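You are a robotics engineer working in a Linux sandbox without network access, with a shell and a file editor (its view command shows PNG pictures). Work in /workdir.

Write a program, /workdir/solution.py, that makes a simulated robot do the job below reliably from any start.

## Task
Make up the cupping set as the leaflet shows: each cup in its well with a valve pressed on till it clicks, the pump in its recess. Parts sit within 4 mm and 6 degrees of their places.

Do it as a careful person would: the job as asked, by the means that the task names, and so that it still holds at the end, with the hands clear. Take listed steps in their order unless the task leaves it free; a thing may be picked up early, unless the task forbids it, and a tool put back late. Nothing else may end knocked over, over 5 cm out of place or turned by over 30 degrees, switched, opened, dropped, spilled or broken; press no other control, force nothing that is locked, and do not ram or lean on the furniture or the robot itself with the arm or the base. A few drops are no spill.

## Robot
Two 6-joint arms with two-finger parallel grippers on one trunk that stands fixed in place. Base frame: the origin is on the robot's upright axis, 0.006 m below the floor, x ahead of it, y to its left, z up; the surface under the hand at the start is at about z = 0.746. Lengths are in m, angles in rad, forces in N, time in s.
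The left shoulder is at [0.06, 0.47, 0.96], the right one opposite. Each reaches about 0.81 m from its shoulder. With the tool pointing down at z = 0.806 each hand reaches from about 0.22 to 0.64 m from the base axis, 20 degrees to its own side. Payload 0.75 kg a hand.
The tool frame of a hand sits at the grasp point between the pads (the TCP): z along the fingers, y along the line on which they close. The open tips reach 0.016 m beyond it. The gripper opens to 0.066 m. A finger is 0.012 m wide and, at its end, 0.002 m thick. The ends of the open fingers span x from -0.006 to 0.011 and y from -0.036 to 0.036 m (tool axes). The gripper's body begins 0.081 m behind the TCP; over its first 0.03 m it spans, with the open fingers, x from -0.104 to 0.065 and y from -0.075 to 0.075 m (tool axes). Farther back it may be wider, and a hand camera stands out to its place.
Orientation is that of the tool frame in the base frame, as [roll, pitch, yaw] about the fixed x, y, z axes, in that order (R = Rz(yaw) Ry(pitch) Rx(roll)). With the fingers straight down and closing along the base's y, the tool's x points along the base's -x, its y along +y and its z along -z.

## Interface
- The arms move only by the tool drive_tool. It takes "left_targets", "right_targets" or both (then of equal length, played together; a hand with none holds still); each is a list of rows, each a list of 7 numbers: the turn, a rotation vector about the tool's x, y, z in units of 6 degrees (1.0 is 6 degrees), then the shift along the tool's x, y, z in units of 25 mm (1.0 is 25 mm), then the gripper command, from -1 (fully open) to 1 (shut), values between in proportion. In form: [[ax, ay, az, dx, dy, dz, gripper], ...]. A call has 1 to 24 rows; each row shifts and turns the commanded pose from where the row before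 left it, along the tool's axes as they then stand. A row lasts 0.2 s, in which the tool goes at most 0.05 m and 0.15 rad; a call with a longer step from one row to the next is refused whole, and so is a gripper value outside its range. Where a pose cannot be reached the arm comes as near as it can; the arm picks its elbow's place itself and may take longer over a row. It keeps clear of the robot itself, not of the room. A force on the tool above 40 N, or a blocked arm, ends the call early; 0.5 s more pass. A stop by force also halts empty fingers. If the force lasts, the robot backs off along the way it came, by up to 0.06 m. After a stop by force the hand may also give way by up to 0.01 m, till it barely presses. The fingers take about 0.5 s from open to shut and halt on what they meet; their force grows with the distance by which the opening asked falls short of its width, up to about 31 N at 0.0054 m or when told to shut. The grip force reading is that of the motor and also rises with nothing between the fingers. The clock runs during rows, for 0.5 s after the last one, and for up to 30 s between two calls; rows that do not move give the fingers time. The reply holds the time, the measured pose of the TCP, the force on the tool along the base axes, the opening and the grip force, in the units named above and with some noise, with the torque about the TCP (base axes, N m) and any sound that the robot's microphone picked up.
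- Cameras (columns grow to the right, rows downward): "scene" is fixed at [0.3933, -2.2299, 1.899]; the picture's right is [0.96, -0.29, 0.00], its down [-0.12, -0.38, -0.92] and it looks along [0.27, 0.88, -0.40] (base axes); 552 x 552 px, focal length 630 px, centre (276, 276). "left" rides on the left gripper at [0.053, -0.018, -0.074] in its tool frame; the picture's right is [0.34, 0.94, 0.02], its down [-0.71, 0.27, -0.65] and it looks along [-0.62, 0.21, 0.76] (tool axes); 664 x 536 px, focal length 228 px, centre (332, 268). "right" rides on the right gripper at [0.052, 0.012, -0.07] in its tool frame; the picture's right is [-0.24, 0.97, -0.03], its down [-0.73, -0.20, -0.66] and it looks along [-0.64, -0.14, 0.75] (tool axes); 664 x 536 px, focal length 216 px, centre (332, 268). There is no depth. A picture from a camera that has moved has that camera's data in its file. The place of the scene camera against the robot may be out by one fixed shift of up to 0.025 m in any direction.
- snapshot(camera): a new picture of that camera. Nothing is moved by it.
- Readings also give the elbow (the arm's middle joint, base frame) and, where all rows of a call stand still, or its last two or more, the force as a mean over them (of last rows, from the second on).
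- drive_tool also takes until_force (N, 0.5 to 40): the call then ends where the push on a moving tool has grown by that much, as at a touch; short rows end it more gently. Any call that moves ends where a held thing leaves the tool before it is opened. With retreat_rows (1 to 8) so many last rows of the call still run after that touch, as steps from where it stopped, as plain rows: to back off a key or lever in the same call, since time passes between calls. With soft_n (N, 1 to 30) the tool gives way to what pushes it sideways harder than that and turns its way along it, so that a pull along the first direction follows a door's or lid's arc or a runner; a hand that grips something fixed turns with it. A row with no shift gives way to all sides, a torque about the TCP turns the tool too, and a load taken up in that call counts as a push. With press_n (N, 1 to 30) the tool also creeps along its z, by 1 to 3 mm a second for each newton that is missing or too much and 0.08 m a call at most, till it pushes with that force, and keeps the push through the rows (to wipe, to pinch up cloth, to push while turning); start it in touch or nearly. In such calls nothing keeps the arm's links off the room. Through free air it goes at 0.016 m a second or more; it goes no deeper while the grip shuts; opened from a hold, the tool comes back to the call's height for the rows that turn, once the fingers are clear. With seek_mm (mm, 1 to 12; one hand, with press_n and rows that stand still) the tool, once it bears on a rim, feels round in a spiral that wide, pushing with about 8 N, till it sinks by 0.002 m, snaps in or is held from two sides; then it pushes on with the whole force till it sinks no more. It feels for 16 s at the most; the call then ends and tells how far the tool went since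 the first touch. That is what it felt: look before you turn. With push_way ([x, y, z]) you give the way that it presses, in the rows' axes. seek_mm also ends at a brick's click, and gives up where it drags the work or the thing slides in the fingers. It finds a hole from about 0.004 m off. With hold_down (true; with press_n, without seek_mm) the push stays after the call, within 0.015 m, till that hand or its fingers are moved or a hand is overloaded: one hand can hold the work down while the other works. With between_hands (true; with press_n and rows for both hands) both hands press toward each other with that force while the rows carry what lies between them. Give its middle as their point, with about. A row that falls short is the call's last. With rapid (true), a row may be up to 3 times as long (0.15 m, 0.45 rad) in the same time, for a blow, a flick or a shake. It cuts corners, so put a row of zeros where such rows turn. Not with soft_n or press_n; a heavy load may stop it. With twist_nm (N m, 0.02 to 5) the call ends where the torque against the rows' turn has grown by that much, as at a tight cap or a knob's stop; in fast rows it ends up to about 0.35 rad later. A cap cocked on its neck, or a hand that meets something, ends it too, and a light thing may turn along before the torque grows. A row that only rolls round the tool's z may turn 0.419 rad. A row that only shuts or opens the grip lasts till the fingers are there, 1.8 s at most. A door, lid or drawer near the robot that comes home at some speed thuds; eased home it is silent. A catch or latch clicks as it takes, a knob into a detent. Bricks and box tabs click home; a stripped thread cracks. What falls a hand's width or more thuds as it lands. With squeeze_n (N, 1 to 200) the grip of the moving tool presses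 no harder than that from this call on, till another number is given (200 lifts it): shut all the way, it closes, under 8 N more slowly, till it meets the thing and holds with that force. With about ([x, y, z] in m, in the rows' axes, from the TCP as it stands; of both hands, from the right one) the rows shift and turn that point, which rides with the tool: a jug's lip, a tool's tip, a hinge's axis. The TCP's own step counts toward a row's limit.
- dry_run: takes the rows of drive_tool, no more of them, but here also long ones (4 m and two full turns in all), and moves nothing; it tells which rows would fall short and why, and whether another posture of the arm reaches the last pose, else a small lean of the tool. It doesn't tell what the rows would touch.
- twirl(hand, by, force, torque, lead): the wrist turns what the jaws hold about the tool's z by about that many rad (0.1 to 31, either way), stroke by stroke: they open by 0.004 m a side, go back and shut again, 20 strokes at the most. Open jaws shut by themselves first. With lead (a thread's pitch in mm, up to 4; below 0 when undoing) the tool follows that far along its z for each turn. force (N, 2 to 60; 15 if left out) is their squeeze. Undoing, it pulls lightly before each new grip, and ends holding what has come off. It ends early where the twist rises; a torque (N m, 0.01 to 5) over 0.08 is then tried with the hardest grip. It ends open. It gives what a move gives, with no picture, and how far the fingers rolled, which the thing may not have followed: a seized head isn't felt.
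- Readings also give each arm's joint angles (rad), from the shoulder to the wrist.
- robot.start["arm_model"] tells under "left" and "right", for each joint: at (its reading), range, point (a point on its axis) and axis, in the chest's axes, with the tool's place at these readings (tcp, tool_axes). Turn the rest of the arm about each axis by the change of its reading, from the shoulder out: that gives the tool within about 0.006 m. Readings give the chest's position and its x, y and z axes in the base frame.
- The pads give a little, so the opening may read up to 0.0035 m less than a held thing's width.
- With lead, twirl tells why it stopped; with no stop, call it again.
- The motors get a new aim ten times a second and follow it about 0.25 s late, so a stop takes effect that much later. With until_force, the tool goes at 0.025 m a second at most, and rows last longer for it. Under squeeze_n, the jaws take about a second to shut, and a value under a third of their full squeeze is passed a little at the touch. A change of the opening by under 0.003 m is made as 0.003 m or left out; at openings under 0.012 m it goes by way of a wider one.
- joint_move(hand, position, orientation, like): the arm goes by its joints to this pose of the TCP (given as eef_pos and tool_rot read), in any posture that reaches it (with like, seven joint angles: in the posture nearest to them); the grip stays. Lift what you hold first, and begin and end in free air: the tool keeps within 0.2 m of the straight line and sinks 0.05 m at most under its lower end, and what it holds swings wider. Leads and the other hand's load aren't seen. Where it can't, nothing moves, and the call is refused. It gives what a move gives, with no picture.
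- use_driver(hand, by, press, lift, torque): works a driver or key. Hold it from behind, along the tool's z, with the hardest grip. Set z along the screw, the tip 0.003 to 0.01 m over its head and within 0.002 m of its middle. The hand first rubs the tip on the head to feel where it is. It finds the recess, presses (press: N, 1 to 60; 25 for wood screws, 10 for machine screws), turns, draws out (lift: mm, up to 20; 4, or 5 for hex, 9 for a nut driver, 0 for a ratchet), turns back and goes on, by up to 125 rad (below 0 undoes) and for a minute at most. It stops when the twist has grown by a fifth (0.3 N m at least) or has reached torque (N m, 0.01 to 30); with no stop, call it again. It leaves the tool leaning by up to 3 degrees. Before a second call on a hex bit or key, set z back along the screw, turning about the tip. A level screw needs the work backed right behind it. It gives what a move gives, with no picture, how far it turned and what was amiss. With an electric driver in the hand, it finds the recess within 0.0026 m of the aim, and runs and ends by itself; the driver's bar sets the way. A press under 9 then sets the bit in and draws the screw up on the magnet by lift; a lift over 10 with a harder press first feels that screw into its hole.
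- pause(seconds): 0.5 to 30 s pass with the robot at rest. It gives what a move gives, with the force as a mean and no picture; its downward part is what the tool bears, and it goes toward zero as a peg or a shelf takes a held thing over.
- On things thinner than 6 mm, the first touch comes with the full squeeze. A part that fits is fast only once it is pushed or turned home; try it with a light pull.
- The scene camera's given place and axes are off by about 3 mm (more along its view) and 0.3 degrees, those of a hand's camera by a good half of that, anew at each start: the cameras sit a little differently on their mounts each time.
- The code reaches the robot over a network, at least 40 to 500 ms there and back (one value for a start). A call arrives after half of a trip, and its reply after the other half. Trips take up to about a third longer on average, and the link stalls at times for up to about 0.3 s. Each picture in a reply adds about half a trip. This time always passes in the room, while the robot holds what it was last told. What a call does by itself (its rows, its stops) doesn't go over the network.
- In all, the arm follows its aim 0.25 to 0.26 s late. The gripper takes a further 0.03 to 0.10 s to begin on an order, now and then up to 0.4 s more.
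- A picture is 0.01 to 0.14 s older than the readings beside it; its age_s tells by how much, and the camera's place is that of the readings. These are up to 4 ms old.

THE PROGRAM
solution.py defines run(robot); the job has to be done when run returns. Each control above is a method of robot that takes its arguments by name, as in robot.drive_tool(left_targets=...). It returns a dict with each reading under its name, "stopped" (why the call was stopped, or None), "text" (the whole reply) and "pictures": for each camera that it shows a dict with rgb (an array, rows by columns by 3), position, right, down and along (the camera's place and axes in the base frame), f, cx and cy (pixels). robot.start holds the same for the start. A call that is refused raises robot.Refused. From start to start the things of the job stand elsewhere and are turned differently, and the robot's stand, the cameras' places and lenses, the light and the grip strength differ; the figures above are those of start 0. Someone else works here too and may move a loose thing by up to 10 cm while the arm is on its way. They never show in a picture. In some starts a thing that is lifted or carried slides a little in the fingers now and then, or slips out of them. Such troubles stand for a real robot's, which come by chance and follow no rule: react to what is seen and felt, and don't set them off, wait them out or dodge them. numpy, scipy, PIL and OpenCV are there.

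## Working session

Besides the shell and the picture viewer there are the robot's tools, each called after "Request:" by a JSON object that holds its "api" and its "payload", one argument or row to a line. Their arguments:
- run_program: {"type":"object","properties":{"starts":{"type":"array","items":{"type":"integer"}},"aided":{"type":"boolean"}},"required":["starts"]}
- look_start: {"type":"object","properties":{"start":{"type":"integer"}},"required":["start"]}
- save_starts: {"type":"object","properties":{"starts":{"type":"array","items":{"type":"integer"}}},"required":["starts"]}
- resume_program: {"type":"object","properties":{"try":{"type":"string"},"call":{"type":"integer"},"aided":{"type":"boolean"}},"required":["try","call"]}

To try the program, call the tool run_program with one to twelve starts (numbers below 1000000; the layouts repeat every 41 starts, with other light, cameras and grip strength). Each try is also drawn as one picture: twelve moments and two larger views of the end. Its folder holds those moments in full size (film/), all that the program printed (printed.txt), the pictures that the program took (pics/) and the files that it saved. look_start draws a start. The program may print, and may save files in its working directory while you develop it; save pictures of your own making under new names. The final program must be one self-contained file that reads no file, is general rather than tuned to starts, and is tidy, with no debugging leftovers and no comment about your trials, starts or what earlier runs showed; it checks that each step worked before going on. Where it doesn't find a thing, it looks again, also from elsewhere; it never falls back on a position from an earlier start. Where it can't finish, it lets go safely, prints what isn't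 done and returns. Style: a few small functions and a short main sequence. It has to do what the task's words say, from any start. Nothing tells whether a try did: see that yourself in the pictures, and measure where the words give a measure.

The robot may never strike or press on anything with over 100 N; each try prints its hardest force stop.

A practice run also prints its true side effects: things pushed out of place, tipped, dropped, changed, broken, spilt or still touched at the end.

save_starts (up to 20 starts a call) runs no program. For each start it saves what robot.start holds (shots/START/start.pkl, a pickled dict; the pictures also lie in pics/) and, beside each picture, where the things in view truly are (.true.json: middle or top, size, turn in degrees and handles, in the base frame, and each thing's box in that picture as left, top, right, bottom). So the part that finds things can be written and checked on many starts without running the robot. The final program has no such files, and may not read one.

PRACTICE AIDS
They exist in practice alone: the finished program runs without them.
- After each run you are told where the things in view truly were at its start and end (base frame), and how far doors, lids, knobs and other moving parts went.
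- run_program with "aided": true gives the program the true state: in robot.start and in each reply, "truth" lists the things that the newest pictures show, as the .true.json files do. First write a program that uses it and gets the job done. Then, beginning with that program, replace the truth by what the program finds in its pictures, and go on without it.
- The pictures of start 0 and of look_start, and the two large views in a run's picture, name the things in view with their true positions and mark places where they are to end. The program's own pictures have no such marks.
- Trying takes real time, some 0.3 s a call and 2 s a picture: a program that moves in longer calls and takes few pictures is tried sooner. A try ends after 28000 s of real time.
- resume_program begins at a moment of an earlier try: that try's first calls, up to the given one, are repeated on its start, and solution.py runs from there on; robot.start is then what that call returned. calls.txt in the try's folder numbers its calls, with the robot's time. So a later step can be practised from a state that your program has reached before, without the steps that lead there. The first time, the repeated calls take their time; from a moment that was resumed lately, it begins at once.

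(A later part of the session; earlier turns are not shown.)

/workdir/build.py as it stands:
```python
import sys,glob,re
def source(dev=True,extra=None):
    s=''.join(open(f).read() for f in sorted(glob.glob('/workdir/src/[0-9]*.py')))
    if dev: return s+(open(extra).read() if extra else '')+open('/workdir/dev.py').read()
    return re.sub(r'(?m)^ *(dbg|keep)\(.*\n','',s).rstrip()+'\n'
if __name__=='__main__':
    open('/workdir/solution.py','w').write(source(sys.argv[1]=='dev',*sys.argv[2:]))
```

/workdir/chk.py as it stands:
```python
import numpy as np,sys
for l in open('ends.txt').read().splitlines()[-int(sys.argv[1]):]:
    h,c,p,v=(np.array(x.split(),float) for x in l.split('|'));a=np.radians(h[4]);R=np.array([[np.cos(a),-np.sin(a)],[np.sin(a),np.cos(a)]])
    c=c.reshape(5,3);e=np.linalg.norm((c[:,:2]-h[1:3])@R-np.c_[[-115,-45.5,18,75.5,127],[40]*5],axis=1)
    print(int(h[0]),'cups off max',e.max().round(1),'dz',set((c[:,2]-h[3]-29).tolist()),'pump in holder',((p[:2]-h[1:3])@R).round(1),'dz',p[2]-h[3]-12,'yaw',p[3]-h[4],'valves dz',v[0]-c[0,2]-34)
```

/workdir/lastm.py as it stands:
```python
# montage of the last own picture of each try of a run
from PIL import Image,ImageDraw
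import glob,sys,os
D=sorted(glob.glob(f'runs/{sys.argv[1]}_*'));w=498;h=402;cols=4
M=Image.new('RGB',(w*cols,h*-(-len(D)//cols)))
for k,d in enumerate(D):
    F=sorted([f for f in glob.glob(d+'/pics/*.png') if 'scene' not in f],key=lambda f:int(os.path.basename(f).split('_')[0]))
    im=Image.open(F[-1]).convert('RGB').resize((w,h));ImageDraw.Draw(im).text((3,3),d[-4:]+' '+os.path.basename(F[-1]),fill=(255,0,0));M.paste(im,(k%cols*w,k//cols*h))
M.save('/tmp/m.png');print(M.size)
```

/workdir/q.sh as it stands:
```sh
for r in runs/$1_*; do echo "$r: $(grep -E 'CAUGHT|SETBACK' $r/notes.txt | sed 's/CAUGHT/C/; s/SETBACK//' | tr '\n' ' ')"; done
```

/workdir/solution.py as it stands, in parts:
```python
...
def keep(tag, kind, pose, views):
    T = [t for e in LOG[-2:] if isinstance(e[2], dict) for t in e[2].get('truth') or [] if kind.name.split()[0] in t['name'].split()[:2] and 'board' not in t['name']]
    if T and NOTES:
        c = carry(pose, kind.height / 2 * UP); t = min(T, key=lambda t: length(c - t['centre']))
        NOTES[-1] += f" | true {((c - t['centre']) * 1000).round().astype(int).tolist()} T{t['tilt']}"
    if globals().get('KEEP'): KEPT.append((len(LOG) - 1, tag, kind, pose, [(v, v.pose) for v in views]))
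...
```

Request:
{"api": "run_program", "payload": {
  "starts": [2039,2040,2041,2042,2043,2044,2045,2046]
}}

```text
start 2039: the program ran to its end; ended at 1236 s after 596 calls; force stops 0; side effects: none; picture: runs/045_start2039/film.png
truly, at the start (base frame, m): cupping holder middle [0.543, 0.113, 0.752], turned -80.0 degrees; broad vacuum cup middle [0.507, 0.412, 0.782], turned -26.0 degrees; large vacuum cup middle [0.435, 0.425, 0.782], turned 138.0 degrees; medium vacuum cup middle [0.476, 0.509, 0.782], turned -90.0 degrees; small vacuum cup middle [0.516, 0.316, 0.782], turned 49.0 degrees; slim vacuum cup middle [0.398, 0.495, 0.782], turned 115.0 degrees; hand pump middle [0.61, -0.168, 0.765], turned 107.0 degrees; red valve middle [0.503, -0.126, 0.761], turned 99.0 degrees; red valve middle [0.51, -0.173, 0.761], turned 99.0 degrees; red valve middle [0.518, -0.235, 0.759], turned 64.0 degrees; red valve middle [0.572, -0.281, 0.759], turned -12.0 degrees; red valve middle [0.578, -0.333, 0.759], turned -87.0 degrees; vacuum cup board middle [0.462, 0.409, 0.746], turned -81.0 degrees; valve board middle [0.565, -0.213, 0.746], turned -81.0 degrees
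truly, at the end (base frame, m): cupping holder middle [0.543, 0.113, 0.752], turned -80.0 degrees; broad vacuum cup middle [0.564, 0.232, 0.781], turned -40.0 degrees; large vacuum cup middle [0.573, 0.164, 0.781], turned 113.0 degrees; medium vacuum cup middle [0.585, 0.1, 0.781], turned -2.0 degrees; small vacuum cup middle [0.593, 0.045, 0.781], turned 170.0 degrees; slim vacuum cup middle [0.603, -0.007, 0.781], turned -179.0 degrees; hand pump middle [0.499, 0.104, 0.764], turned -79.0 degrees; red valve middle [0.593, 0.045, 0.815], turned 125.0 degrees; red valve middle [0.603, -0.007, 0.815], turned 16.0 degrees; red valve middle [0.564, 0.232, 0.815], turned 138.0 degrees; red valve middle [0.573, 0.164, 0.815], turned 157.0 degrees; red valve middle [0.585, 0.1, 0.815], turned 132.0 degrees; vacuum cup board middle [0.462, 0.409, 0.746], turned -81.0 degrees
The set is made up.
cpu 120 calls 597

start 2040: the program ran to its end; ended at 1267 s after 576 calls; force stops 0; side effects: none; picture: runs/045_start2040/film.png
truly, at the start (base frame, m): cupping holder middle [0.456, 0.021, 0.744], turned -84.0 degrees; broad vacuum cup middle [0.427, 0.319, 0.774], turned -124.0 degrees; large vacuum cup middle [0.351, 0.341, 0.774], turned -81.0 degrees; medium vacuum cup middle [0.426, 0.441, 0.774], turned -136.0 degrees; small vacuum cup middle [0.433, 0.237, 0.774], turned 21.0 degrees; slim vacuum cup middle [0.318, 0.394, 0.774], turned -155.0 degrees; hand pump middle [0.518, -0.347, 0.757], turned -162.0 degrees; red valve middle [0.413, -0.204, 0.753], turned 96.0 degrees; red valve middle [0.411, -0.348, 0.751], turned 87.0 degrees; red valve middle [0.473, -0.189, 0.751], turned -134.0 degrees; red valve middle [0.477, -0.409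, 0.751], turned 96.0 degrees; red valve middle [0.426, -0.31, 0.751], turned -92.0 degrees; valve board middle [0.471, -0.294, 0.738], turned -84.0 degrees; vacuum cup board middle [0.396, 0.346, 0.738], turned -81.0 degrees
truly, at the end (base frame, m): cupping holder middle [0.456, 0.021, 0.744], turned -84.0 degrees; broad vacuum cup middle [0.483, 0.14, 0.773], turned -140.0 degrees; large vacuum cup middle [0.489, 0.07, 0.773], turned -100.0 degrees; medium vacuum cup middle [0.497, 0.008, 0.773], turned -37.0 degrees; small vacuum cup middle [0.505, -0.05, 0.773], turned -165.0 degrees; slim vacuum cup middle [0.509, -0.102, 0.773], turned 143.0 degrees; hand pump middle [0.412, 0.015, 0.756], turned -83.0 degrees; red valve middle [0.497, 0.008, 0.807], turned -43.0 degrees; red valve middle [0.483, 0.14, 0.807], turned 125.0 degrees; red valve middle [0.505, -0.05, 0.807], turned -122.0 degrees; red valve middle [0.509, -0.102, 0.807], turned -153.0 degrees; red valve middle [0.489, 0.07, 0.807], turned 152.0 degrees; vacuum cup board middle [0.396, 0.346, 0.738], turned -81.0 degrees; valve board middle [0.471, -0.293, 0.738], turned -84.0 degrees
The set is made up.
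cpu 121 calls 577

start 2041: the program ran to its end; ended at 1222 s after 633 calls; force stops 0; side effects: none; picture: runs/045_start2041/film.png
truly, at the start (base frame, m): cupping holder middle [0.522, 0.036, 0.758], turned -90.0 degrees; broad vacuum cup middle [0.558, 0.306, 0.788], turned -164.0 degrees; large vacuum cup middle [0.467, 0.371, 0.788], turned -97.0 degrees; medium vacuum cup middle [0.526, 0.378, 0.788], turned -19.0 degrees; small vacuum cup middle [0.456, 0.288, 0.788], turned -97.0 degrees; slim vacuum cup middle [0.452, 0.437, 0.788], turned 17.0 degrees; hand pump middle [0.551, -0.31, 0.771], turned 98.0 degrees; red valve middle [0.479, -0.182, 0.767], turned 85.0 degrees; red valve middle [0.448, -0.317, 0.765], turned 7.0 degrees; red valve middle [0.46, -0.38, 0.765], turned -74.0 degrees; red valve middle [0.497, -0.322, 0.765], turned -157.0 degrees; red valve middle [0.496, -0.395, 0.765], turned -93.0 degrees; valve board middle [0.517, -0.283, 0.752], turned -95.0 degrees; vacuum cup board middle [0.511, 0.364, 0.752], turned -97.0 degrees
truly, at the end (base frame, m): cupping holder middle [0.525, 0.035, 0.758], turned -91.0 degrees; broad vacuum cup middle [0.567, 0.15, 0.787], turned -176.0 degrees; large vacuum cup middle [0.567, 0.08, 0.787], turned -142.0 degrees; medium vacuum cup middle [0.565, 0.015, 0.787], turned 91.0 degrees; small vacuum cup middle [0.562, -0.042, 0.787], turned -148.0 degrees; slim vacuum cup middle [0.563, -0.093, 0.787], turned -58.0 degrees; hand pump middle [0.481, 0.033, 0.77], turned -91.0 degrees; red valve middle [0.563, -0.093, 0.821], turned 87.0 degrees; red valve middle [0.565, 0.015, 0.821], turned -131.0 degrees; red valve middle [0.567, 0.15, 0.821], turned 144.0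 degrees; red valve middle [0.567, 0.08, 0.821], turned 135.0 degrees; red valve middle [0.562, -0.042, 0.821], turned -152.0 degrees; vacuum cup board middle [0.511, 0.364, 0.752], turned -97.0 degrees; valve board middle [0.517, -0.283, 0.752], turned -95.0 degrees
The set is made up.
cpu 112 calls 634

start 2042: the program ran to its end; ended at 1211 s after 519 calls; force stops 0; side effects: none; picture: runs/045_start2042/film.png
truly, at the start (base frame, m): cupping holder middle [0.45, 0.014, 0.754], turned -86.0 degrees; broad vacuum cup middle [0.457, 0.325, 0.784], turned 156.0 degrees; large vacuum cup middle [0.347, 0.343, 0.784], turned -91.0 degrees; medium vacuum cup middle [0.456, 0.4, 0.784], turned 32.0 degrees; small vacuum cup middle [0.422, 0.223, 0.784], turned 55.0 degrees; slim vacuum cup middle [0.347, 0.419, 0.784], turned 132.0 degrees; hand pump middle [0.521, -0.252, 0.765], turned 180.0 degrees; red valve middle [0.325, -0.389, 0.751], turned 119.0 degrees; red valve middle [0.437, -0.199, 0.761], turned 24.0 degrees; red valve middle [0.387, -0.287, 0.763], turned 19.0 degrees; red valve middle [0.372, -0.329, 0.761], turned 29.0 degrees; red valve middle [0.456, -0.347, 0.761], turned -173.0 degrees; vacuum cup board middle [0.392, 0.341, 0.748], turned -91.0 degrees; valve board middle [0.426, -0.288, 0.748], turned -87.0 degrees; cupping set leaflet middle [0.725, 0.051, 0.876], turned -84.0 degrees
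truly, at the end (base frame, m): cupping holder middle [0.449, 0.015, 0.754], turned -86.0 degrees; broad vacuum cup middle [0.48, 0.133, 0.783], turned 137.0 degrees; large vacuum cup middle [0.485, 0.065, 0.783], turned -119.0 degrees; medium vacuum cup middle [0.49, -0.001, 0.783], turned 139.0 degrees; small vacuum cup middle [0.496, -0.056, 0.783], turned -142.0 degrees; slim vacuum cup middle [0.5, -0.109, 0.783], turned 57.0 degrees; hand pump middle [0.406, 0.011, 0.766], turned -86.0 degrees; red valve middle [0.496, -0.056, 0.817], turned -153.0 degrees; red valve middle [0.485, 0.065, 0.817], turned -151.0 degrees; red valve middle [0.49, -0.001, 0.817], turned 156.0 degrees; red valve middle [0.5, -0.109, 0.817], turned -127.0 degrees; red valve middle [0.48, 0.133, 0.817], turned 154.0 degrees; vacuum cup board middle [0.392, 0.341, 0.748], turned -91.0 degrees; valve board middle [0.425, -0.288, 0.748], turned -87.0 degrees
The set is made up.
cpu 119 calls 520

start 2043: the program ran to its end; ended at 1258 s after 604 calls; force stops 0; side effects: none; picture: runs/045_start2043/film.png
truly, at the start (base frame, m): cupping holder middle [0.405, 0.079, 0.742], turned -85.0 degrees; broad vacuum cup middle [0.394, 0.357, 0.772], turned -73.0 degrees; large vacuum cup middle [0.31, 0.396, 0.772], turned -85.0 degrees; medium vacuum cup middle [0.388, 0.475, 0.772], turned 8.0 degrees; small vacuum cup middle [0.317, 0.313, 0.772], turned -85.0 degrees; slim vacuum cup middle [0.298, 0.474, 0.772], turned 60.0 degrees; hand pump middle [0.413, -0.262, 0.755], turned 88.0 degrees; red valve middle [0.366, -0.133, 0.751], turned 87.0 degrees; red valve middle [0.34, -0.232, 0.748], turned 165.0 degrees; red valve middle [0.359, -0.307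, 0.748], turned -108.0 degrees; red valve middle [0.444, -0.348, 0.748], turned 121.0 degrees; red valve middle [0.361, -0.363, 0.739], turned -100.0 degrees; valve board middle [0.409, -0.232, 0.735], turned -93.0 degrees; vacuum cup board middle [0.355, 0.398, 0.735], turned -85.0 degrees; cupping set leaflet middle [0.701, 0.131, 0.863], turned -77.0 degrees
truly, at the end (base frame, m): cupping holder middle [0.405, 0.079, 0.742], turned -85.0 degrees; broad vacuum cup middle [0.435, 0.198, 0.771], turned -91.0 degrees; large vacuum cup middle [0.44, 0.129, 0.771], turned -112.0 degrees; medium vacuum cup middle [0.447, 0.065, 0.771], turned -38.0 degrees; small vacuum cup middle [0.452, 0.008, 0.771], turned -87.0 degrees; slim vacuum cup middle [0.455, -0.044, 0.771], turned 147.0 degrees; hand pump middle [0.361, 0.075, 0.754], turned -85.0 degrees; red valve middle [0.44, 0.129, 0.805], turned 88.0 degrees; red valve middle [0.452, 0.008, 0.805], turned -140.0 degrees; red valve middle [0.455, -0.044, 0.805], turned -150.0 degrees; red valve middle [0.447, 0.065, 0.805], turned 152.0 degrees; red valve middle [0.435, 0.198, 0.805], turned -166.0 degrees; vacuum cup board middle [0.355, 0.398, 0.735], turned -85.0 degrees; valve board middle [0.409, -0.232, 0.735], turned -93.0 degrees
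The set is made up.
cpu 137 calls 605

start 2044: the program ran to its end; ended at 1395 s after 679 calls; force stops 0; side effects: none; picture: runs/045_start2044/film.png
truly, at the start (base frame, m): cupping holder middle [0.57, -0.071, 0.76], turned -103.0 degrees; large vacuum cup middle [0.582, 0.256, 0.79], turned -95.0 degrees; small vacuum cup middle [0.562, 0.396, 0.781], turned -14.0 degrees; slim vacuum cup middle [0.601, 0.326, 0.79], turned 134.0 degrees; hand pump middle [0.523, -0.505, 0.773], turned 72.0 degrees; red valve middle [0.497, -0.335, 0.766], turned -48.0 degrees; red valve middle [0.352, -0.409, 0.757], turned 126.0 degrees; red valve middle [0.427, -0.453, 0.766], turned -38.0 degrees; red valve middle [0.339, -0.381, 0.757], turned 162.0 degrees; red valve middle [0.386, -0.491, 0.757], turned -88.0 degrees; valve board middle [0.479, -0.369, 0.753], turned -102.0 degrees
truly, at the end (base frame, m): cupping holder middle [0.572, -0.071, 0.76], turned -103.0 degrees; broad vacuum cup middle [0.635, 0.031, 0.789], turned 72.0 degrees; large vacuum cup middle [0.62, -0.035, 0.789], turned -135.0 degrees; medium vacuum cup middle [0.606, -0.098, 0.789], turned 2.0 degrees; small vacuum cup middle [0.594, -0.154, 0.789], turned -75.0 degrees; slim vacuum cup middle [0.583, -0.204, 0.789], turned 73.0 degrees; hand pump middle [0.528, -0.064, 0.772], turned -103.0 degrees; red valve middle [0.594, -0.154, 0.823], turned -167.0 degrees; red valve middle [0.62, -0.035, 0.823], turned 48.0 degrees; red valve middle [0.606, -0.098, 0.823], turned -150.0 degrees; red valve middle [0.635, 0.031, 0.823], turned -120.0 degrees; valve board middle [0.479, -0.369, 0.753], turned -102.0 degrees
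The set is made up.
cpu 156 calls 680

start 2045: the program ran to its end; ended at 1479 s after 655 calls; force stops 0; side effects: none; picture: runs/045_start2045/film.png
truly, at the start (base frame, m): cupping holder middle [0.465, -0.08, 0.749], turned -104.0 degrees; broad vacuum cup middle [0.48, 0.285, 0.779], turned -102.0 degrees; large vacuum cup middle [0.536, 0.163, 0.779], turned -104.0 degrees; medium vacuum cup middle [0.582, 0.251, 0.779], turned 124.0 degrees; small vacuum cup middle [0.475, 0.164, 0.779], turned -105.0 degrees; slim vacuum cup middle [0.531, 0.308, 0.779], turned -121.0 degrees; hand pump middle [0.38, -0.517, 0.76], turned -69.0 degrees; red valve middle [0.394, -0.36, 0.755], turned -97.0 degrees; red valve middle [0.313, -0.256, 0.746], turned 75.0 degrees; red valve middle [0.453, -0.31, 0.755], turned -53.0 degrees; red valve middle [0.33, -0.383, 0.755], turned -69.0 degrees; red valve middle [0.307, -0.441, 0.758], turned 22.0 degrees; valve board middle [0.371, -0.374, 0.742], turned -104.0 degrees; vacuum cup board middle [0.54, 0.231, 0.742], turned -105.0 degrees
truly, at the end (base frame, m): cupping holder middle [0.465, -0.08, 0.749], turned -104.0 degrees; broad vacuum cup middle [0.533, 0.021, 0.778], turned -146.0 degrees; large vacuum cup middle [0.517, -0.047, 0.778], turned -146.0 degrees; medium vacuum cup middle [0.5, -0.108, 0.778], turned 63.0 degrees; small vacuum cup middle [0.486, -0.162, 0.778], turned -150.0 degrees; slim vacuum cup middle [0.474, -0.213, 0.778], turned 170.0 degrees; hand pump middle [0.422, -0.071, 0.761], turned -104.0 degrees; red valve middle [0.486, -0.162, 0.812], turned -159.0 degrees; red valve middle [0.474, -0.213, 0.812], turned -131.0 degrees; red valve middle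 [0.5, -0.108, 0.812], turned -157.0 degrees; red valve middle [0.517, -0.047, 0.812], turned 142.0 degrees; red valve middle [0.533, 0.021, 0.812], turned -177.0 degrees; valve board middle [0.371, -0.374, 0.742], turned -104.0 degrees; vacuum cup board middle [0.54, 0.231, 0.742], turned -105.0 degrees
Setback: the medium cup is not where it was expected.
The set is made up.
cpu 146 calls 656

start 2046: the program ran to its end; ended at 1333 s after 640 calls; force stops 0; side effects: none; picture: runs/045_start2046/film.png
truly, at the start (base frame, m): cupping holder middle [0.443, 0.062, 0.756], turned -94.0 degrees; broad vacuum cup middle [0.508, 0.316, 0.786], turned 148.0 degrees; large vacuum cup middle [0.416, 0.38, 0.786], turned -92.0 degrees; medium vacuum cup middle [0.515, 0.392, 0.786], turned -22.0 degrees; small vacuum cup middle [0.413, 0.296, 0.786], turned -92.0 degrees; slim vacuum cup middle [0.439, 0.449, 0.786], turned 139.0 degrees; hand pump middle [0.415, -0.258, 0.769], turned -95.0 degrees; red valve middle [0.42, -0.373, 0.762], turned -162.0 degrees; red valve middle [0.451, -0.11, 0.753], turned 100.0 degrees; red valve middle [0.361, -0.382, 0.753], turned -94.0 degrees; red valve middle [0.343, -0.27, 0.762], turned 66.0 degrees; red valve middle [0.35, -0.328, 0.762], turned -154.0 degrees; valve board middle [0.385, -0.254, 0.749], turned -95.0 degrees; vacuum cup board middle [0.461, 0.377, 0.749], turned -92.0 degrees; cupping set leaflet middle [0.732, -0.004, 0.877], turned -101.0 degrees
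truly, at the end (base frame, m): cupping holder middle [0.443, 0.062, 0.756], turned -94.0 degrees; broad vacuum cup middle [0.493, 0.172, 0.785], turned 133.0 degrees; large vacuum cup middle [0.485, 0.104, 0.785], turned -119.0 degrees; medium vacuum cup middle [0.483, 0.041, 0.785], turned -58.0 degrees; small vacuum cup middle [0.479, -0.015, 0.785], turned 105.0 degrees; slim vacuum cup middle [0.475, -0.068, 0.785], turned 63.0 degrees; hand pump middle [0.4, 0.065, 0.768], turned -94.0 degrees; red valve middle [0.483, 0.041, 0.819], turned 122.0 degrees; red valve middle [0.493, 0.172, 0.819], turned -52.0 degrees; red valve middle [0.485, 0.104, 0.819], turned 123.0 degrees; red valve middle [0.479, -0.015, 0.819], turned -126.0 degrees; red valve middle [0.475, -0.068, 0.819], turned -150.0 degrees; vacuum cup board middle [0.461, 0.377, 0.749], turned -92.0 degrees; valve board middle [0.385, -0.255, 0.749], turned -95.0 degrees
The set is made up.
cpu 138 calls 641
```

```bash
cd /workdir && cat >> ends.txt <<'E'
2039 543 113 752 -80 | 564 232 781 573 164 781 585 100 781 593 45 781 603 -7 781 | 499 104 764 -79 | 815
2040 456 21 744 -84 | 483 140 773 489 70 773 497 8 773 505 -50 773 509 -102 773 | 412 15 756 -83 | 807
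2041 525 35 758 -91 | 567 150 787 567 80 787 565 15 787 562 -42 787 563 -93 787 | 481 33 770 -91 | 821
2042 449 15 754 -86 | 480 133 783 485 65 783 490 -1 783 496 -56 783 500 -109 783 | 406 11 766 -86 | 817
2043 405 79 742 -85 | 435 198 771 440 129 771 447 65 771 452 8 771 455 -44 771 | 361 75 754 -85 | 805
2044 572 -71 760 -103 | 635 31 789 620 -35 789 606 -98 789 594 -154 789 583 -204 789 | 528 -64 772 -103 | 823
2045 465 -80 749 -104 | 533 21 778 517 -47 778 500 -108 778 486 -162 778 474 -213 778 | 422 -71 761 -104 | 812
2046 443 62 756 -94 | 493 172 785 485 104 785 483 41 785 479 -15 785 475 -68 785 | 400 65 768 -94 | 819
E
python3 chk.py 8; bash q.sh 045; grep -c "pressed.*True" runs/045_*/notes.txt; python3 lastm.py 045; cp -r src src045; python3 build.py final; cp solution.py final045.py; python3 build.py dev
```

```text
2039 cups off max 2.6 dz {0.0} pump in holder [  1.2 -44.9] dz 0.0 yaw 1.0 valves dz 0.0
2040 cups off max 2.1 dz {0.0} pump in holder [  1.4 -44.4] dz 0.0 yaw 1.0 valves dz 0.0
2041 cups off max 1.9 dz {0.0} pump in holder [  2.8 -44. ] dz 0.0 yaw 0.0 valves dz 0.0
2042 cups off max 2.4 dz {0.0} pump in holder [  1.  -43.2] dz 0.0 yaw 0.0 valves dz 0.0
2043 cups off max 1.5 dz {0.0} pump in holder [  0.1 -44.2] dz 0.0 yaw 0.0 valves dz 0.0
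2044 cups off max 2.1 dz {0.0} pump in holder [  3.1 -44.4] dz 0.0 yaw 0.0 valves dz 0.0
2045 cups off max 2.6 dz {0.0} pump in holder [  1.7 -43.9] dz 0.0 yaw 0.0 valves dz 0.0
2046 cups off max 2.8 dz {0.0} pump in holder [  0.  -43.1] dz 0.0 yaw 0.0 valves dz 0.0
runs/045_start2039: [229] C 
runs/045_start2040: [515] C 
runs/045_start2041: [135] C [267] C [307] C [316] C [431] C [549] C 
runs/045_start2042: [69] C [114] C 
runs/045_start2043: 
runs/045_start2044: [71] C [76] C [84] C [93] C [416] C [423] C [432] C 
runs/045_start2045: [169]  the medium cup is not where it was expected 
runs/045_start2046: [352] C [359] C 
runs/045_start2039/notes.txt:5
runs/045_start2040/notes.txt:5
runs/045_start2041/notes.txt:5
runs/045_start2042/notes.txt:5
runs/045_start2043/notes.txt:5
runs/045_start2044/notes.txt:5
runs/045_start2045/notes.txt:5
runs/045_start2046/notes.txt:5
(1992, 804)
```

View /tmp/m.png

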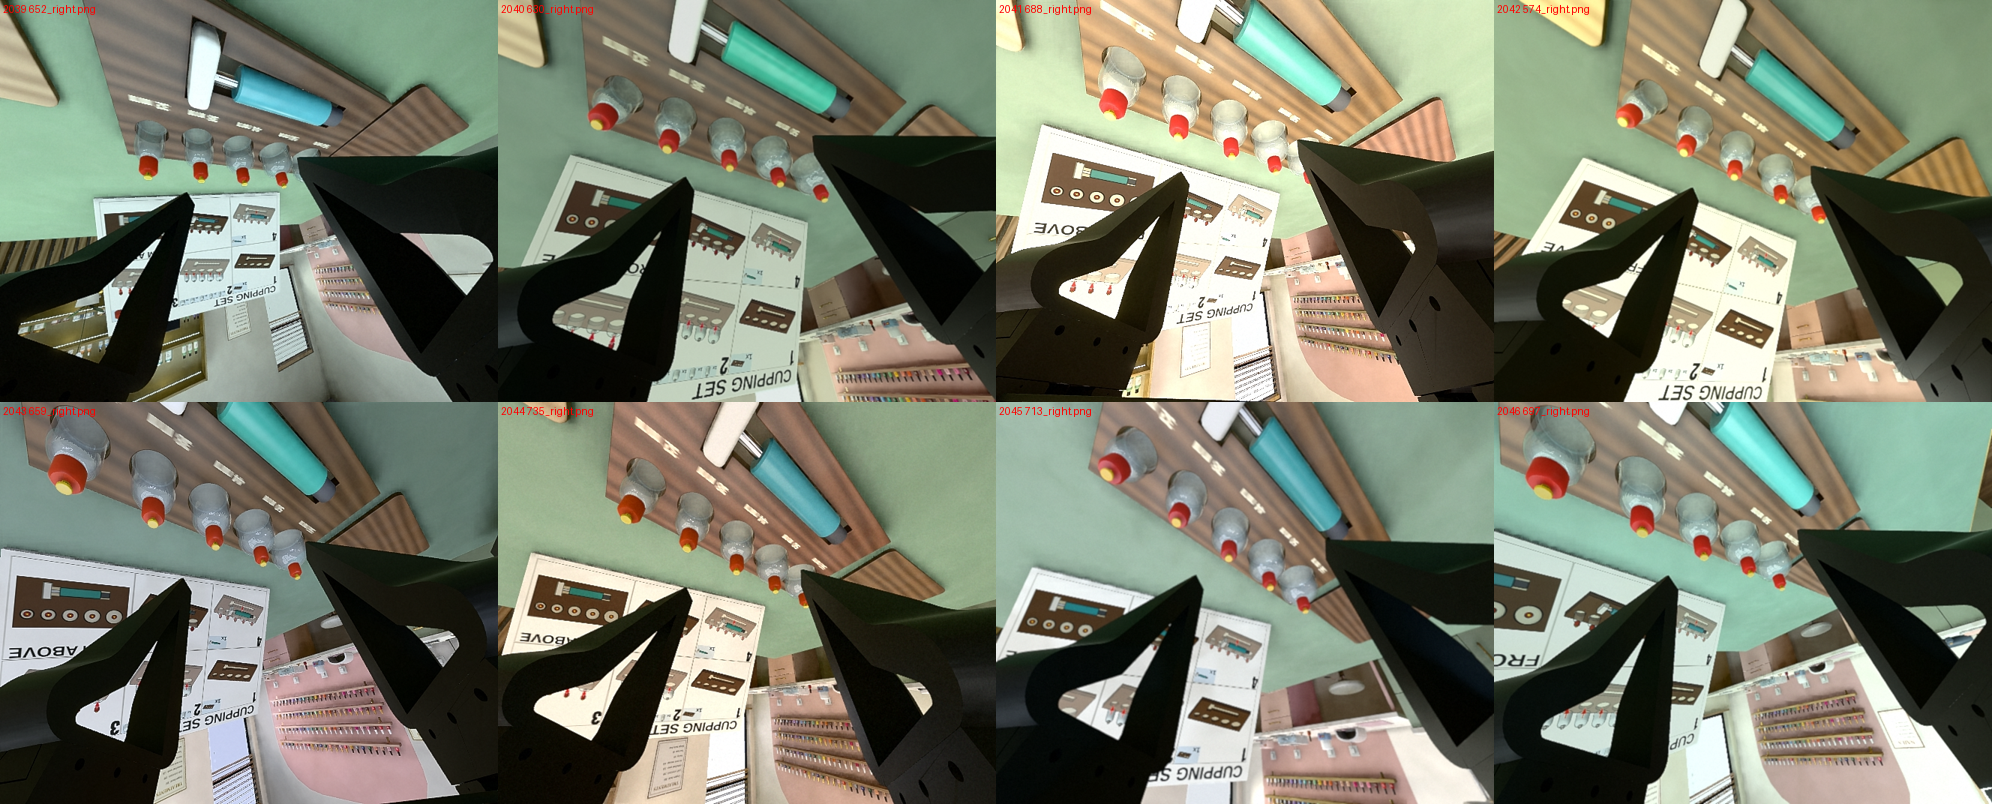

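Request:
{"api": "run_program", "payload": {
  "starts": [2047,2048,2049,2050,2051,2052,2053,2054]
}}

```text
start 2047: the program ran to its end; ended at 1197 s after 594 calls; force stops 0; side effects: none; picture: runs/046_start2047/film.png
truly, at the start (base frame, m): cupping holder middle [0.508, 0.101, 0.749], turned -75.0 degrees; broad vacuum cup middle [0.46, 0.352, 0.779], turned -132.0 degrees; large vacuum cup middle [0.352, 0.384, 0.779], turned -73.0 degrees; medium vacuum cup middle [0.418, 0.444, 0.779], turned -177.0 degrees; small vacuum cup middle [0.376, 0.304, 0.779], turned -73.0 degrees; slim vacuum cup middle [0.294, 0.451, 0.779], turned 11.0 degrees; hand pump middle [0.598, -0.176, 0.762], turned -97.0 degrees; red valve middle [0.485, -0.16, 0.758], turned 100.0 degrees; red valve middle [0.494, -0.207, 0.758], turned 100.0 degrees; red valve middle [0.527, -0.345, 0.755], turned 137.0 degrees; red valve middle [0.614, -0.338, 0.755], turned -37.0 degrees; red valve middle [0.573, -0.325, 0.755], turned 92.0 degrees; valve board middle [0.55, -0.245, 0.742], turned -80.0 degrees; vacuum cup board middle [0.395, 0.395, 0.742], turned -73.0 degrees
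truly, at the end (base frame, m): cupping holder middle [0.508, 0.101, 0.749], turned -75.0 degrees; broad vacuum cup middle [0.516, 0.223, 0.778], turned -143.0 degrees; large vacuum cup middle [0.537, 0.154, 0.778], turned -88.0 degrees; medium vacuum cup middle [0.55, 0.094, 0.778], turned 127.0 degrees; small vacuum cup middle [0.567, 0.037, 0.778], turned 124.0 degrees; slim vacuum cup middle [0.58, -0.011, 0.778], turned 113.0 degrees; hand pump middle [0.466, 0.089, 0.761], turned -76.0 degrees; red valve middle [0.58, -0.011, 0.812], turned -154.0 degrees; red valve middle [0.567, 0.037, 0.812], turned 107.0 degrees; red valve middle [0.55, 0.094, 0.812], turned 160.0 degrees; red valve middle [0.537, 0.154, 0.812], turned 139.0 degrees; red valve middle [0.516, 0.223, 0.812], turned -148.0 degrees; vacuum cup board middle [0.395, 0.395, 0.742], turned -73.0 degrees; valve board middle [0.55, -0.245, 0.742], turned -80.0 degrees
The set is made up.
cpu 127 calls 595

start 2048: the program ran to its end; ended at 1449 s after 614 calls; force stops 0; side effects: none; picture: runs/046_start2048/film.png
truly, at the start (base frame, m): cupping holder middle [0.456, 0.001, 0.755], turned -98.0 degrees; broad vacuum cup middle [0.568, 0.273, 0.782], turned -129.0 degrees; large vacuum cup middle [0.478, 0.377, 0.786], turned -138.0 degrees; medium vacuum cup middle [0.537, 0.377, 0.786], turned 163.0 degrees; small vacuum cup middle [0.494, 0.214, 0.786], turned 135.0 degrees; slim vacuum cup middle [0.416, 0.422, 0.786], turned -168.0 degrees; hand pump middle [0.448, -0.268, 0.768], turned -115.0 degrees; red valve middle [0.337, -0.205, 0.764], turned 80.0 degrees; red valve middle [0.322, -0.316, 0.762], turned -146.0 degrees; red valve middle [0.261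, -0.385, 0.755], turned -137.0 degrees; red valve middle [0.415, -0.417, 0.762], turned 74.0 degrees; red valve middle [0.32, -0.47, 0.753], turned -162.0 degrees; valve board middle [0.368, -0.308, 0.749], turned -100.0 degrees; vacuum cup board middle [0.474, 0.313, 0.749], turned -100.0 degrees
truly, at the end (base frame, m): cupping holder middle [0.457, 0.001, 0.755], turned -98.0 degrees; broad vacuum cup middle [0.513, 0.109, 0.785], turned -155.0 degrees; large vacuum cup middle [0.505, 0.041, 0.785], turned -172.0 degrees; medium vacuum cup middle [0.494, -0.022, 0.785], turned -78.0 degrees; small vacuum cup middle [0.485, -0.08, 0.785], turned 71.0 degrees; slim vacuum cup middle [0.479, -0.13, 0.785], turned 121.0 degrees; hand pump middle [0.413, 0.008, 0.767], turned -98.0 degrees; red valve middle [0.505, 0.041, 0.819], turned -64.0 degrees; red valve middle [0.513, 0.109, 0.819], turned 131.0 degrees; red valve middle [0.494, -0.022, 0.819], turned 95.0 degrees; red valve middle [0.479, -0.13, 0.819], turned -133.0 degrees; red valve middle [0.485, -0.08, 0.819], turned 50.0 degrees; valve board middle [0.368, -0.307, 0.749], turned -100.0 degrees; vacuum cup board middle [0.474, 0.313, 0.749], turned -100.0 degrees
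Setback: the small cup is not where it was expected.
The set is made up.
cpu 161 calls 615

start 2049: the program ran to its end; ended at 1289 s after 644 calls; force stops 0; side effects: none; picture: runs/046_start2049/film.png
truly, at the start (base frame, m): cupping holder middle [0.419, -0.179, 0.751], turned -103.0 degrees; broad vacuum cup middle [0.502, 0.059, 0.782], turned 55.0 degrees; large vacuum cup middle [0.419, 0.16, 0.782], turned -105.0 degrees; medium vacuum cup middle [0.524, 0.179, 0.782], turned 45.0 degrees; small vacuum cup middle [0.427, 0.266, 0.782], turned 29.0 degrees; slim vacuum cup middle [0.407, 0.214, 0.782], turned 44.0 degrees; hand pump middle [0.332, -0.484, 0.764], turned 77.0 degrees; red valve middle [0.284, -0.373, 0.76], turned 79.0 degrees; red valve middle [0.275, -0.42, 0.76], turned 79.0 degrees; red valve middle [0.377, -0.373, 0.758], turned 107.0 degrees; red valve middle [0.267, -0.571, 0.758], turned -3.0 degrees; red valve middle [0.436, -0.476, 0.749], turned 51.0 degrees; valve board middle [0.313, -0.477, 0.745], turned -101.0 degrees; vacuum cup board middle [0.462, 0.146, 0.745], turned -105.0 degrees
truly, at the end (base frame, m): cupping holder middle [0.419, -0.179, 0.751], turned -103.0 degrees; broad vacuum cup middle [0.485, -0.075, 0.781], turned 68.0 degrees; large vacuum cup middle [0.47, -0.143, 0.781], turned -146.0 degrees; medium vacuum cup middle [0.455, -0.205, 0.781], turned -6.0 degrees; small vacuum cup middle [0.44, -0.261, 0.781], turned -31.0 degrees; slim vacuum cup middle [0.43, -0.311, 0.781], turned -15.0 degrees; hand pump middle [0.377, -0.169, 0.763], turned -104.0 degrees; red valve middle [0.485, -0.075, 0.815], turned -148.0 degrees; red valve middle [0.44, -0.261, 0.815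], turned 96.0 degrees; red valve middle [0.43, -0.311, 0.815], turned -171.0 degrees; red valve middle [0.47, -0.143, 0.815], turned -128.0 degrees; red valve middle [0.455, -0.205, 0.815], turned -10.0 degrees; valve board middle [0.316, -0.474, 0.745], turned -102.0 degrees
The set is made up.
cpu 160 calls 645

start 2050: the program ran to its end; ended at 1396 s after 624 calls; force stops 0; side effects: none; picture: runs/046_start2050/film.png
truly, at the start (base frame, m): cupping holder middle [0.522, 0.124, 0.746], turned -81.0 degrees; broad vacuum cup middle [0.513, 0.43, 0.776], turned -23.0 degrees; large vacuum cup middle [0.41, 0.428, 0.776], turned -81.0 degrees; medium vacuum cup middle [0.458, 0.524, 0.776], turned 158.0 degrees; small vacuum cup middle [0.487, 0.337, 0.776], turned -116.0 degrees; slim vacuum cup middle [0.323, 0.453, 0.75], turned -100.0 degrees; hand pump middle [0.596, -0.209, 0.759], turned -74.0 degrees; red valve middle [0.487, -0.103, 0.755], turned 99.0 degrees; red valve middle [0.493, -0.33, 0.743], turned -179.0 degrees; red valve middle [0.46, -0.246, 0.743], turned 152.0 degrees; red valve middle [0.535, -0.276, 0.752], turned 171.0 degrees; red valve middle [0.554, -0.362, 0.743], turned 134.0 degrees; vacuum cup board middle [0.455, 0.433, 0.739], turned -81.0 degrees; valve board middle [0.549, -0.19, 0.739], turned -81.0 degrees
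truly, at the end (base frame, m): cupping holder middle [0.522, 0.124, 0.746], turned -81.0 degrees; broad vacuum cup middle [0.544, 0.244, 0.775], turned -40.0 degrees; large vacuum cup middle [0.555, 0.175, 0.775], turned -106.0 degrees; medium vacuum cup middle [0.565, 0.111, 0.775], turned 114.0 degrees; small vacuum cup middle [0.572, 0.056, 0.775], turned 12.0 degrees; slim vacuum cup middle [0.58, 0.003, 0.775], turned 136.0 degrees; hand pump middle [0.478, 0.117, 0.758], turned -80.0 degrees; red valve middle [0.572, 0.056, 0.809], turned 128.0 degrees; red valve middle [0.544, 0.244, 0.809], turned 168.0 degrees; red valve middle [0.58, 0.003, 0.809], turned 30.0 degrees; red valve middle [0.555, 0.175, 0.809], turned 167.0 degrees; red valve middle [0.565, 0.111, 0.809], turned -136.0 degrees; vacuum cup board middle [0.455, 0.433, 0.739], turned -81.0 degrees
Setback: the pump is not where it was expected.
The set is made up.
cpu 175 calls 625

start 2051: the program ran to its end; ended at 1154 s after 566 calls; force stops 0; side effects: none; picture: runs/046_start2051/film.png
truly, at the start (base frame, m): cupping holder middle [0.482, -0.006, 0.758], turned -84.0 degrees; broad vacuum cup middle [0.501, 0.246, 0.788], turned 147.0 degrees; large vacuum cup middle [0.397, 0.299, 0.788], turned -87.0 degrees; medium vacuum cup middle [0.465, 0.31, 0.788], turned 123.0 degrees; small vacuum cup middle [0.401, 0.215, 0.788], turned -87.0 degrees; slim vacuum cup middle [0.373, 0.384, 0.788], turned 54.0 degrees; hand pump middle [0.504, -0.318, 0.771], turned 95.0 degrees; red valve middle [0.49, -0.21, 0.765], turned 72.0 degrees; red valve middle [0.351, -0.443, 0.756], turned 2.0 degrees; red valve middle [0.41, -0.33, 0.765], turned -33.0 degrees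; red valve middle [0.43, -0.367, 0.765], turned -34.0 degrees; red valve middle [0.466, -0.474, 0.756], turned -46.0 degrees; valve board middle [0.475, -0.32, 0.752], turned -85.0 degrees; vacuum cup board middle [0.442, 0.299, 0.752], turned -87.0 degrees
truly, at the end (base frame, m): cupping holder middle [0.482, -0.006, 0.758], turned -85.0 degrees; broad vacuum cup middle [0.513, 0.112, 0.787], turned 135.0 degrees; large vacuum cup middle [0.518, 0.043, 0.787], turned -83.0 degrees; medium vacuum cup middle [0.523, -0.02, 0.787], turned -112.0 degrees; small vacuum cup middle [0.531, -0.077, 0.787], turned -125.0 degrees; slim vacuum cup middle [0.534, -0.129, 0.787], turned -12.0 degrees; hand pump middle [0.439, -0.011, 0.77], turned -85.0 degrees; red valve middle [0.513, 0.112, 0.821], turned 158.0 degrees; red valve middle [0.518, 0.043, 0.821], turned -123.0 degrees; red valve middle [0.534, -0.129, 0.821], turned -130.0 degrees; red valve middle [0.531, -0.077, 0.821], turned -154.0 degrees; red valve middle [0.523, -0.02, 0.821], turned 27.0 degrees; vacuum cup board middle [0.442, 0.299, 0.752], turned -87.0 degrees; valve board middle [0.475, -0.32, 0.752], turned -85.0 degrees
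The set is made up.
cpu 140 calls 567

start 2052: the program ran to its end; ended at 1337 s after 654 calls; force stops 0; side effects: none; picture: runs/046_start2052/film.png
truly, at the start (base frame, m): cupping holder middle [0.374, 0.158, 0.754], turned -80.0 degrees; broad vacuum cup middle [0.333, 0.425, 0.785], turned 45.0 degrees; large vacuum cup middle [0.235, 0.44, 0.785], turned -75.0 degrees; medium vacuum cup middle [0.269, 0.525, 0.785], turned -150.0 degrees; small vacuum cup middle [0.332, 0.562, 0.785], turned -70.0 degrees; slim vacuum cup middle [0.213, 0.525, 0.785], turned -4.0 degrees; hand pump middle [0.474, -0.126, 0.767], turned 121.0 degrees; red valve middle [0.397, -0.286, 0.752], turned 62.0 degrees; red valve middle [0.381, -0.164, 0.761], turned 89.0 degrees; red valve middle [0.381, -0.202, 0.761], turned 80.0 degrees; red valve middle [0.439, -0.199, 0.761], turned -20.0 degrees; red valve middle [0.526, -0.252, 0.752], turned 10.0 degrees; vacuum cup board middle [0.279, 0.449, 0.748], turned -75.0 degrees; cupping set leaflet middle [0.649, 0.226, 0.876], turned -95.0 degrees; valve board middle [0.439, -0.143, 0.748], turned -72.0 degrees
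truly, at the end (base frame, m): cupping holder middle [0.374, 0.157, 0.754], turned -80.0 degrees; broad vacuum cup middle [0.394, 0.278, 0.784], turned 26.0 degrees; large vacuum cup middle [0.406, 0.209, 0.784], turned -120.0 degrees; medium vacuum cup middle [0.417, 0.146, 0.784], turned 141.0 degrees; small vacuum cup middle [0.426, 0.089, 0.784], turned -134.0 degrees; slim vacuum cup middle [0.436, 0.04, 0.784], turned -138.0 degrees; hand pump middle [0.332, 0.15, 0.766], turned -80.0 degrees; red valve middle [0.394, 0.278, 0.818], turned 29.0 degrees; red valve middle [0.436, 0.04, 0.818], turned -118.0 degrees; red valve middle [0.426, 0.089, 0.818], turned -110.0 degrees; red valve middle [0.417, 0.146, 0.818], turned 133.0 degrees; red valve middle [0.406, 0.209, 0.818], turned 134.0 degrees; vacuum cup board middle [0.279, 0.449, 0.748], turned -75.0 degrees; cupping set leaflet middle [0.649, 0.226, 0.876], turned -95.0 degrees
Setback: the large cup slipped out of the fingers.
Setback: the valve is not where it was expected.
The set is made up.
cpu 151 calls 655

start 2053: the program ran to its end; ended at 1345 s after 611 calls; force stops 0; side effects: none; picture: runs/046_start2053/film.png
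truly, at the start (base frame, m): cupping holder middle [0.552, -0.043, 0.757], turned -98.0 degrees; broad vacuum cup middle [0.628, 0.268, 0.787], turned -97.0 degrees; large vacuum cup middle [0.533, 0.28, 0.787], turned -98.0 degrees; medium vacuum cup middle [0.652, 0.339, 0.787], turned 40.0 degrees; small vacuum cup middle [0.576, 0.171, 0.787], turned -130.0 degrees; slim vacuum cup middle [0.529, 0.371, 0.787], turned -23.0 degrees; hand pump middle [0.54, -0.401, 0.77], turned -162.0 degrees; red valve middle [0.454, -0.251, 0.766], turned 82.0 degrees; red valve middle [0.53, -0.215, 0.757], turned 75.0 degrees; red valve middle [0.436, -0.353, 0.766], turned 73.0 degrees; red valve middle [0.396, -0.409, 0.757], turned -75.0 degrees; red valve middle [0.439, -0.457, 0.763], turned -96.0 degrees; valve board middle [0.488, -0.352, 0.75], turned -98.0 degrees; vacuum cup board middle [0.577, 0.271, 0.75], turned -98.0 degrees
truly, at the end (base frame, m): cupping holder middle [0.553, -0.043, 0.757], turned -98.0 degrees; broad vacuum cup middle [0.608, 0.066, 0.786], turned -114.0 degrees; large vacuum cup middle [0.598, -0.003, 0.786], turned 142.0 degrees; medium vacuum cup middle [0.589, -0.068, 0.786], turned -10.0 degrees; small vacuum cup middle [0.583, -0.123, 0.786], turned -172.0 degrees; slim vacuum cup middle [0.576, -0.174, 0.786], turned -81.0 degrees; hand pump middle [0.509, -0.038, 0.769], turned -99.0 degrees; red valve middle [0.608, 0.066, 0.82], turned 120.0 degrees; red valve middle [0.589, -0.068, 0.82], turned 14.0 degrees; red valve middle [0.598, -0.003, 0.82], turned 96.0 degrees; red valve middle [0.583, -0.123, 0.82], turned -10.0 degrees; red valve middle [0.576, -0.174, 0.82], turned -139.0 degrees; valve board middle [0.488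, -0.352, 0.75], turned -98.0 degrees; vacuum cup board middle [0.577, 0.271, 0.75], turned -98.0 degrees
The set is made up.
cpu 140 calls 612

start 2054: the program ran to its end; ended at 1335 s after 641 calls; force stops 0; side effects: none; picture: runs/046_start2054/film.png
truly, at the start (base frame, m): cupping holder middle [0.488, -0.021, 0.753], turned -100.0 degrees; broad vacuum cup middle [0.562, 0.279, 0.783], turned -83.0 degrees; large vacuum cup middle [0.478, 0.303, 0.783], turned -100.0 degrees; medium vacuum cup middle [0.574, 0.358, 0.783], turned 113.0 degrees; small vacuum cup middle [0.62, 0.379, 0.783], turned -149.0 degrees; slim vacuum cup middle [0.51, 0.354, 0.783], turned 23.0 degrees; hand pump middle [0.475, -0.295, 0.766], turned 79.0 degrees; red valve middle [0.424, -0.212, 0.759], turned 138.0 degrees; red valve middle [0.403, -0.476, 0.75], turned -9.0 degrees; red valve middle [0.416, -0.287, 0.759], turned 80.0 degrees; red valve middle [0.325, -0.39, 0.759], turned 62.0 degrees; red valve middle [0.449, -0.479, 0.753], turned -98.0 degrees; valve board middle [0.406, -0.327, 0.746], turned -97.0 degrees; vacuum cup board middle [0.522, 0.293, 0.746], turned -100.0 degrees
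truly, at the end (base frame, m): cupping holder middle [0.488, -0.021, 0.753], turned -100.0 degrees; broad vacuum cup middle [0.547, 0.085, 0.782], turned -103.0 degrees; large vacuum cup middle [0.534, 0.018, 0.782], turned 88.0 degrees; medium vacuum cup middle [0.525, -0.044, 0.782], turned 56.0 degrees; small vacuum cup middle [0.515, -0.102, 0.782], turned 145.0 degrees; slim vacuum cup middle [0.506, -0.153, 0.782], turned -38.0 degrees; hand pump middle [0.443, -0.016, 0.765], turned -99.0 degrees; red valve middle [0.547, 0.085, 0.816], turned -165.0 degrees; red valve middle [0.515, -0.102, 0.816], turned -112.0 degrees; red valve middle [0.525, -0.044, 0.816], turned -165.0 degrees; red valve middle [0.506, -0.153, 0.816], turned -129.0 degrees; red valve middle [0.534, 0.018, 0.816], turned -52.0 degrees; valve board middle [0.406, -0.327, 0.746], turned -97.0 degrees; vacuum cup board middle [0.522, 0.293, 0.746], turned -100.0 degrees
Setback: the valve is not where it was expected.
The set is made up.
cpu 150 calls 642
```

```bash
cd /workdir && bash q.sh 046; grep -c "pressed.*True" runs/046_*/notes.txt | cut -d: -f2 | tr '\n' ' '; python3 chk.py 200 | sed 's/.*pump in holder \[ *//' | awk '{print $1}' | sort -n | tr '\n' ' '
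```

```text
runs/046_start2047: [181] C [219] C 
runs/046_start2048: [196]  the small cup is not where it was expected [325] C [336] C 
runs/046_start2049: [334] C [464] C [470] C 
runs/046_start2050: [578]  the pump is not where it was expected 
runs/046_start2051: 
runs/046_start2052: [180]  the large cup slipped out of the fingers [355] C [491] C [516]  the valve is not where it was expected 
runs/046_start2053: [174] C [180] C [589] C 
runs/046_start2054: [418]  the valve is not where it was expected [616] C 
5 5 5 5 5 5 5 5 -0.9 -0.7 -0.7 -0.6 -0.2 -0.1 -0. 0. 0. 0.1 0.1 0.1 0.1 0.1 0.1 0.2 0.2 0.2 0.3 0.4 0.4 0.5 0.6 0.6 0.7 0.8 0.8 0.8 0.8 1. 1. 1.2 1.2 1.2 1.2 1.2 1.2 1.3 1.3 1.3 1.4 1.4 1.7 1.7 1.7 1.8 1.8 1.9 2.2 2.2 2.6 2.7 2.8 2.8 3.1 3.4 
```

```bash
cd /workdir && cat >> ends.txt <<'E'
2047 508 101 749 -75 | 516 223 778 537 154 778 550 94 778 567 37 778 580 -11 778 | 466 89 761 -76 | 812
2048 457 1 755 -98 | 513 109 785 505 41 785 494 -22 785 485 -80 785 479 -130 785 | 413 8 767 -98 | 819
2049 419 -179 751 -103 | 485 -75 781 470 -143 781 455 -205 781 440 -261 781 430 -311 781 | 377 -169 763 -104 | 815
2050 522 124 746 -81 | 544 244 775 555 175 775 565 111 775 572 56 775 580 3 775 | 478 117 758 -80 | 809
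2051 482 -6 758 -85 | 513 112 787 518 43 787 523 -20 787 531 -77 787 534 -129 787 | 439 -11 770 -85 | 821
2052 374 157 754 -80 | 394 278 784 406 209 784 417 146 784 426 89 784 436 40 784 | 332 150 766 -80 | 818
2053 553 -43 757 -98 | 608 66 786 598 -3 786 589 -68 786 583 -123 786 576 -174 786 | 509 -38 769 -99 | 820
2054 488 -21 753 -100 | 547 85 782 534 18 782 525 -44 782 515 -102 782 506 -153 782 | 443 -16 765 -99 | 816
E
python3 chk.py 8; python3 build.py final && cmp solution.py final045.py && python3 -m py_compile solution.py && grep -c "dbg\|keep(\|open(\|pickle\|truth" solution.py; awk 'length>120' solution.py | wc -l; python3 -m pyflakes solution.py 2>&1 | head; diff final043.py solution.py
```

```text
2047 cups off max 2.5 dz {0.0} pump in holder [  0.7 -43.7] dz 0.0 yaw -1.0 valves dz 0.0
2048 cups off max 2.1 dz {1.0} pump in holder [ -0.8 -44.5] dz 0.0 yaw 0.0 valves dz 0.0
2049 cups off max 1.9 dz {1.0} pump in holder [ -0.3 -43.2] dz 0.0 yaw -1.0 valves dz 0.0
2050 cups off max 2.3 dz {0.0} pump in holder [  0.  -44.6] dz 0.0 yaw 1.0 valves dz 0.0
2051 cups off max 2.7 dz {0.0} pump in holder [  1.2 -43.3] dz 0.0 yaw 0.0 valves dz 0.0
2052 cups off max 1.3 dz {1.0} pump in holder [ -0.4 -42.6] dz 0.0 yaw 0.0 valves dz 0.0
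2053 cups off max 2.0 dz {0.0} pump in holder [  1.2 -44.3] dz 0.0 yaw -1.0 valves dz 0.0
2054 cups off max 1.8 dz {0.0} pump in holder [  2.9 -45.2] dz 0.0 yaw 1.0 valves dz 0.0
0
0
python3.13: No module named pyflakes
769,770c769,770
< def match(kind, pose, views):
<     """How well the views show a part at a pose: about 0 for not at all, up to 1."""
---
> def match(kind, pose, views, least=25):
>     """How well the views show a part at a pose, from about 0 to 1; each should show so many points of its outline."""
772c772
<     return contrasts.sum() / max(len(contrasts), 25 * len(views))
---
>     return contrasts.sum() / max(len(contrasts), least * len(views))
1353,1354c1353,1354
<     score, pose = turned if turned[0] > max(unturned[0] + doubt, 0.55) else unturned
<     if score < 0.35:
---
>     _, pose = turned if turned[0] > max(unturned[0] + doubt, 0.55) else unturned
>     if match(kind, pose, views, least=10) < 0.35:
1509,1518c1509,1521
< def move_part(bench, part, seat, direct, looker):
<     """Look closely at a part, then take it to its seat or to a spot on the way there."""
<     views = study(bench, part, looker)
<     if not seat.under and sits_in(bench, part, seat):
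<         part.seat = seat
<         return
<     plan = plan_move(bench, [part], seat, direct)
<     if plan.cost == np.inf:
<         raise Setback(f'there is no way to grip the {part.kind.name}')
<     pick(bench, plan, views)
---
> def move_part(bench, part, seat, direct, arm):
>     """Look closely at a part with the hand that is to take it, then take it to its seat or to a spot on the way."""
>     views = {}
>     while arm not in views:
>         views[arm] = study(bench, part, arm)
>         if not seat.under and sits_in(bench, part, seat):
>             part.seat = seat
>             return
>         plan = plan_move(bench, [part], seat, direct)
>         if plan.cost == np.inf:
>             raise Setback(f'there is no way to grip the {part.kind.name}')
>         arm = plan.arm
>     pick(bench, plan, views[arm])
```

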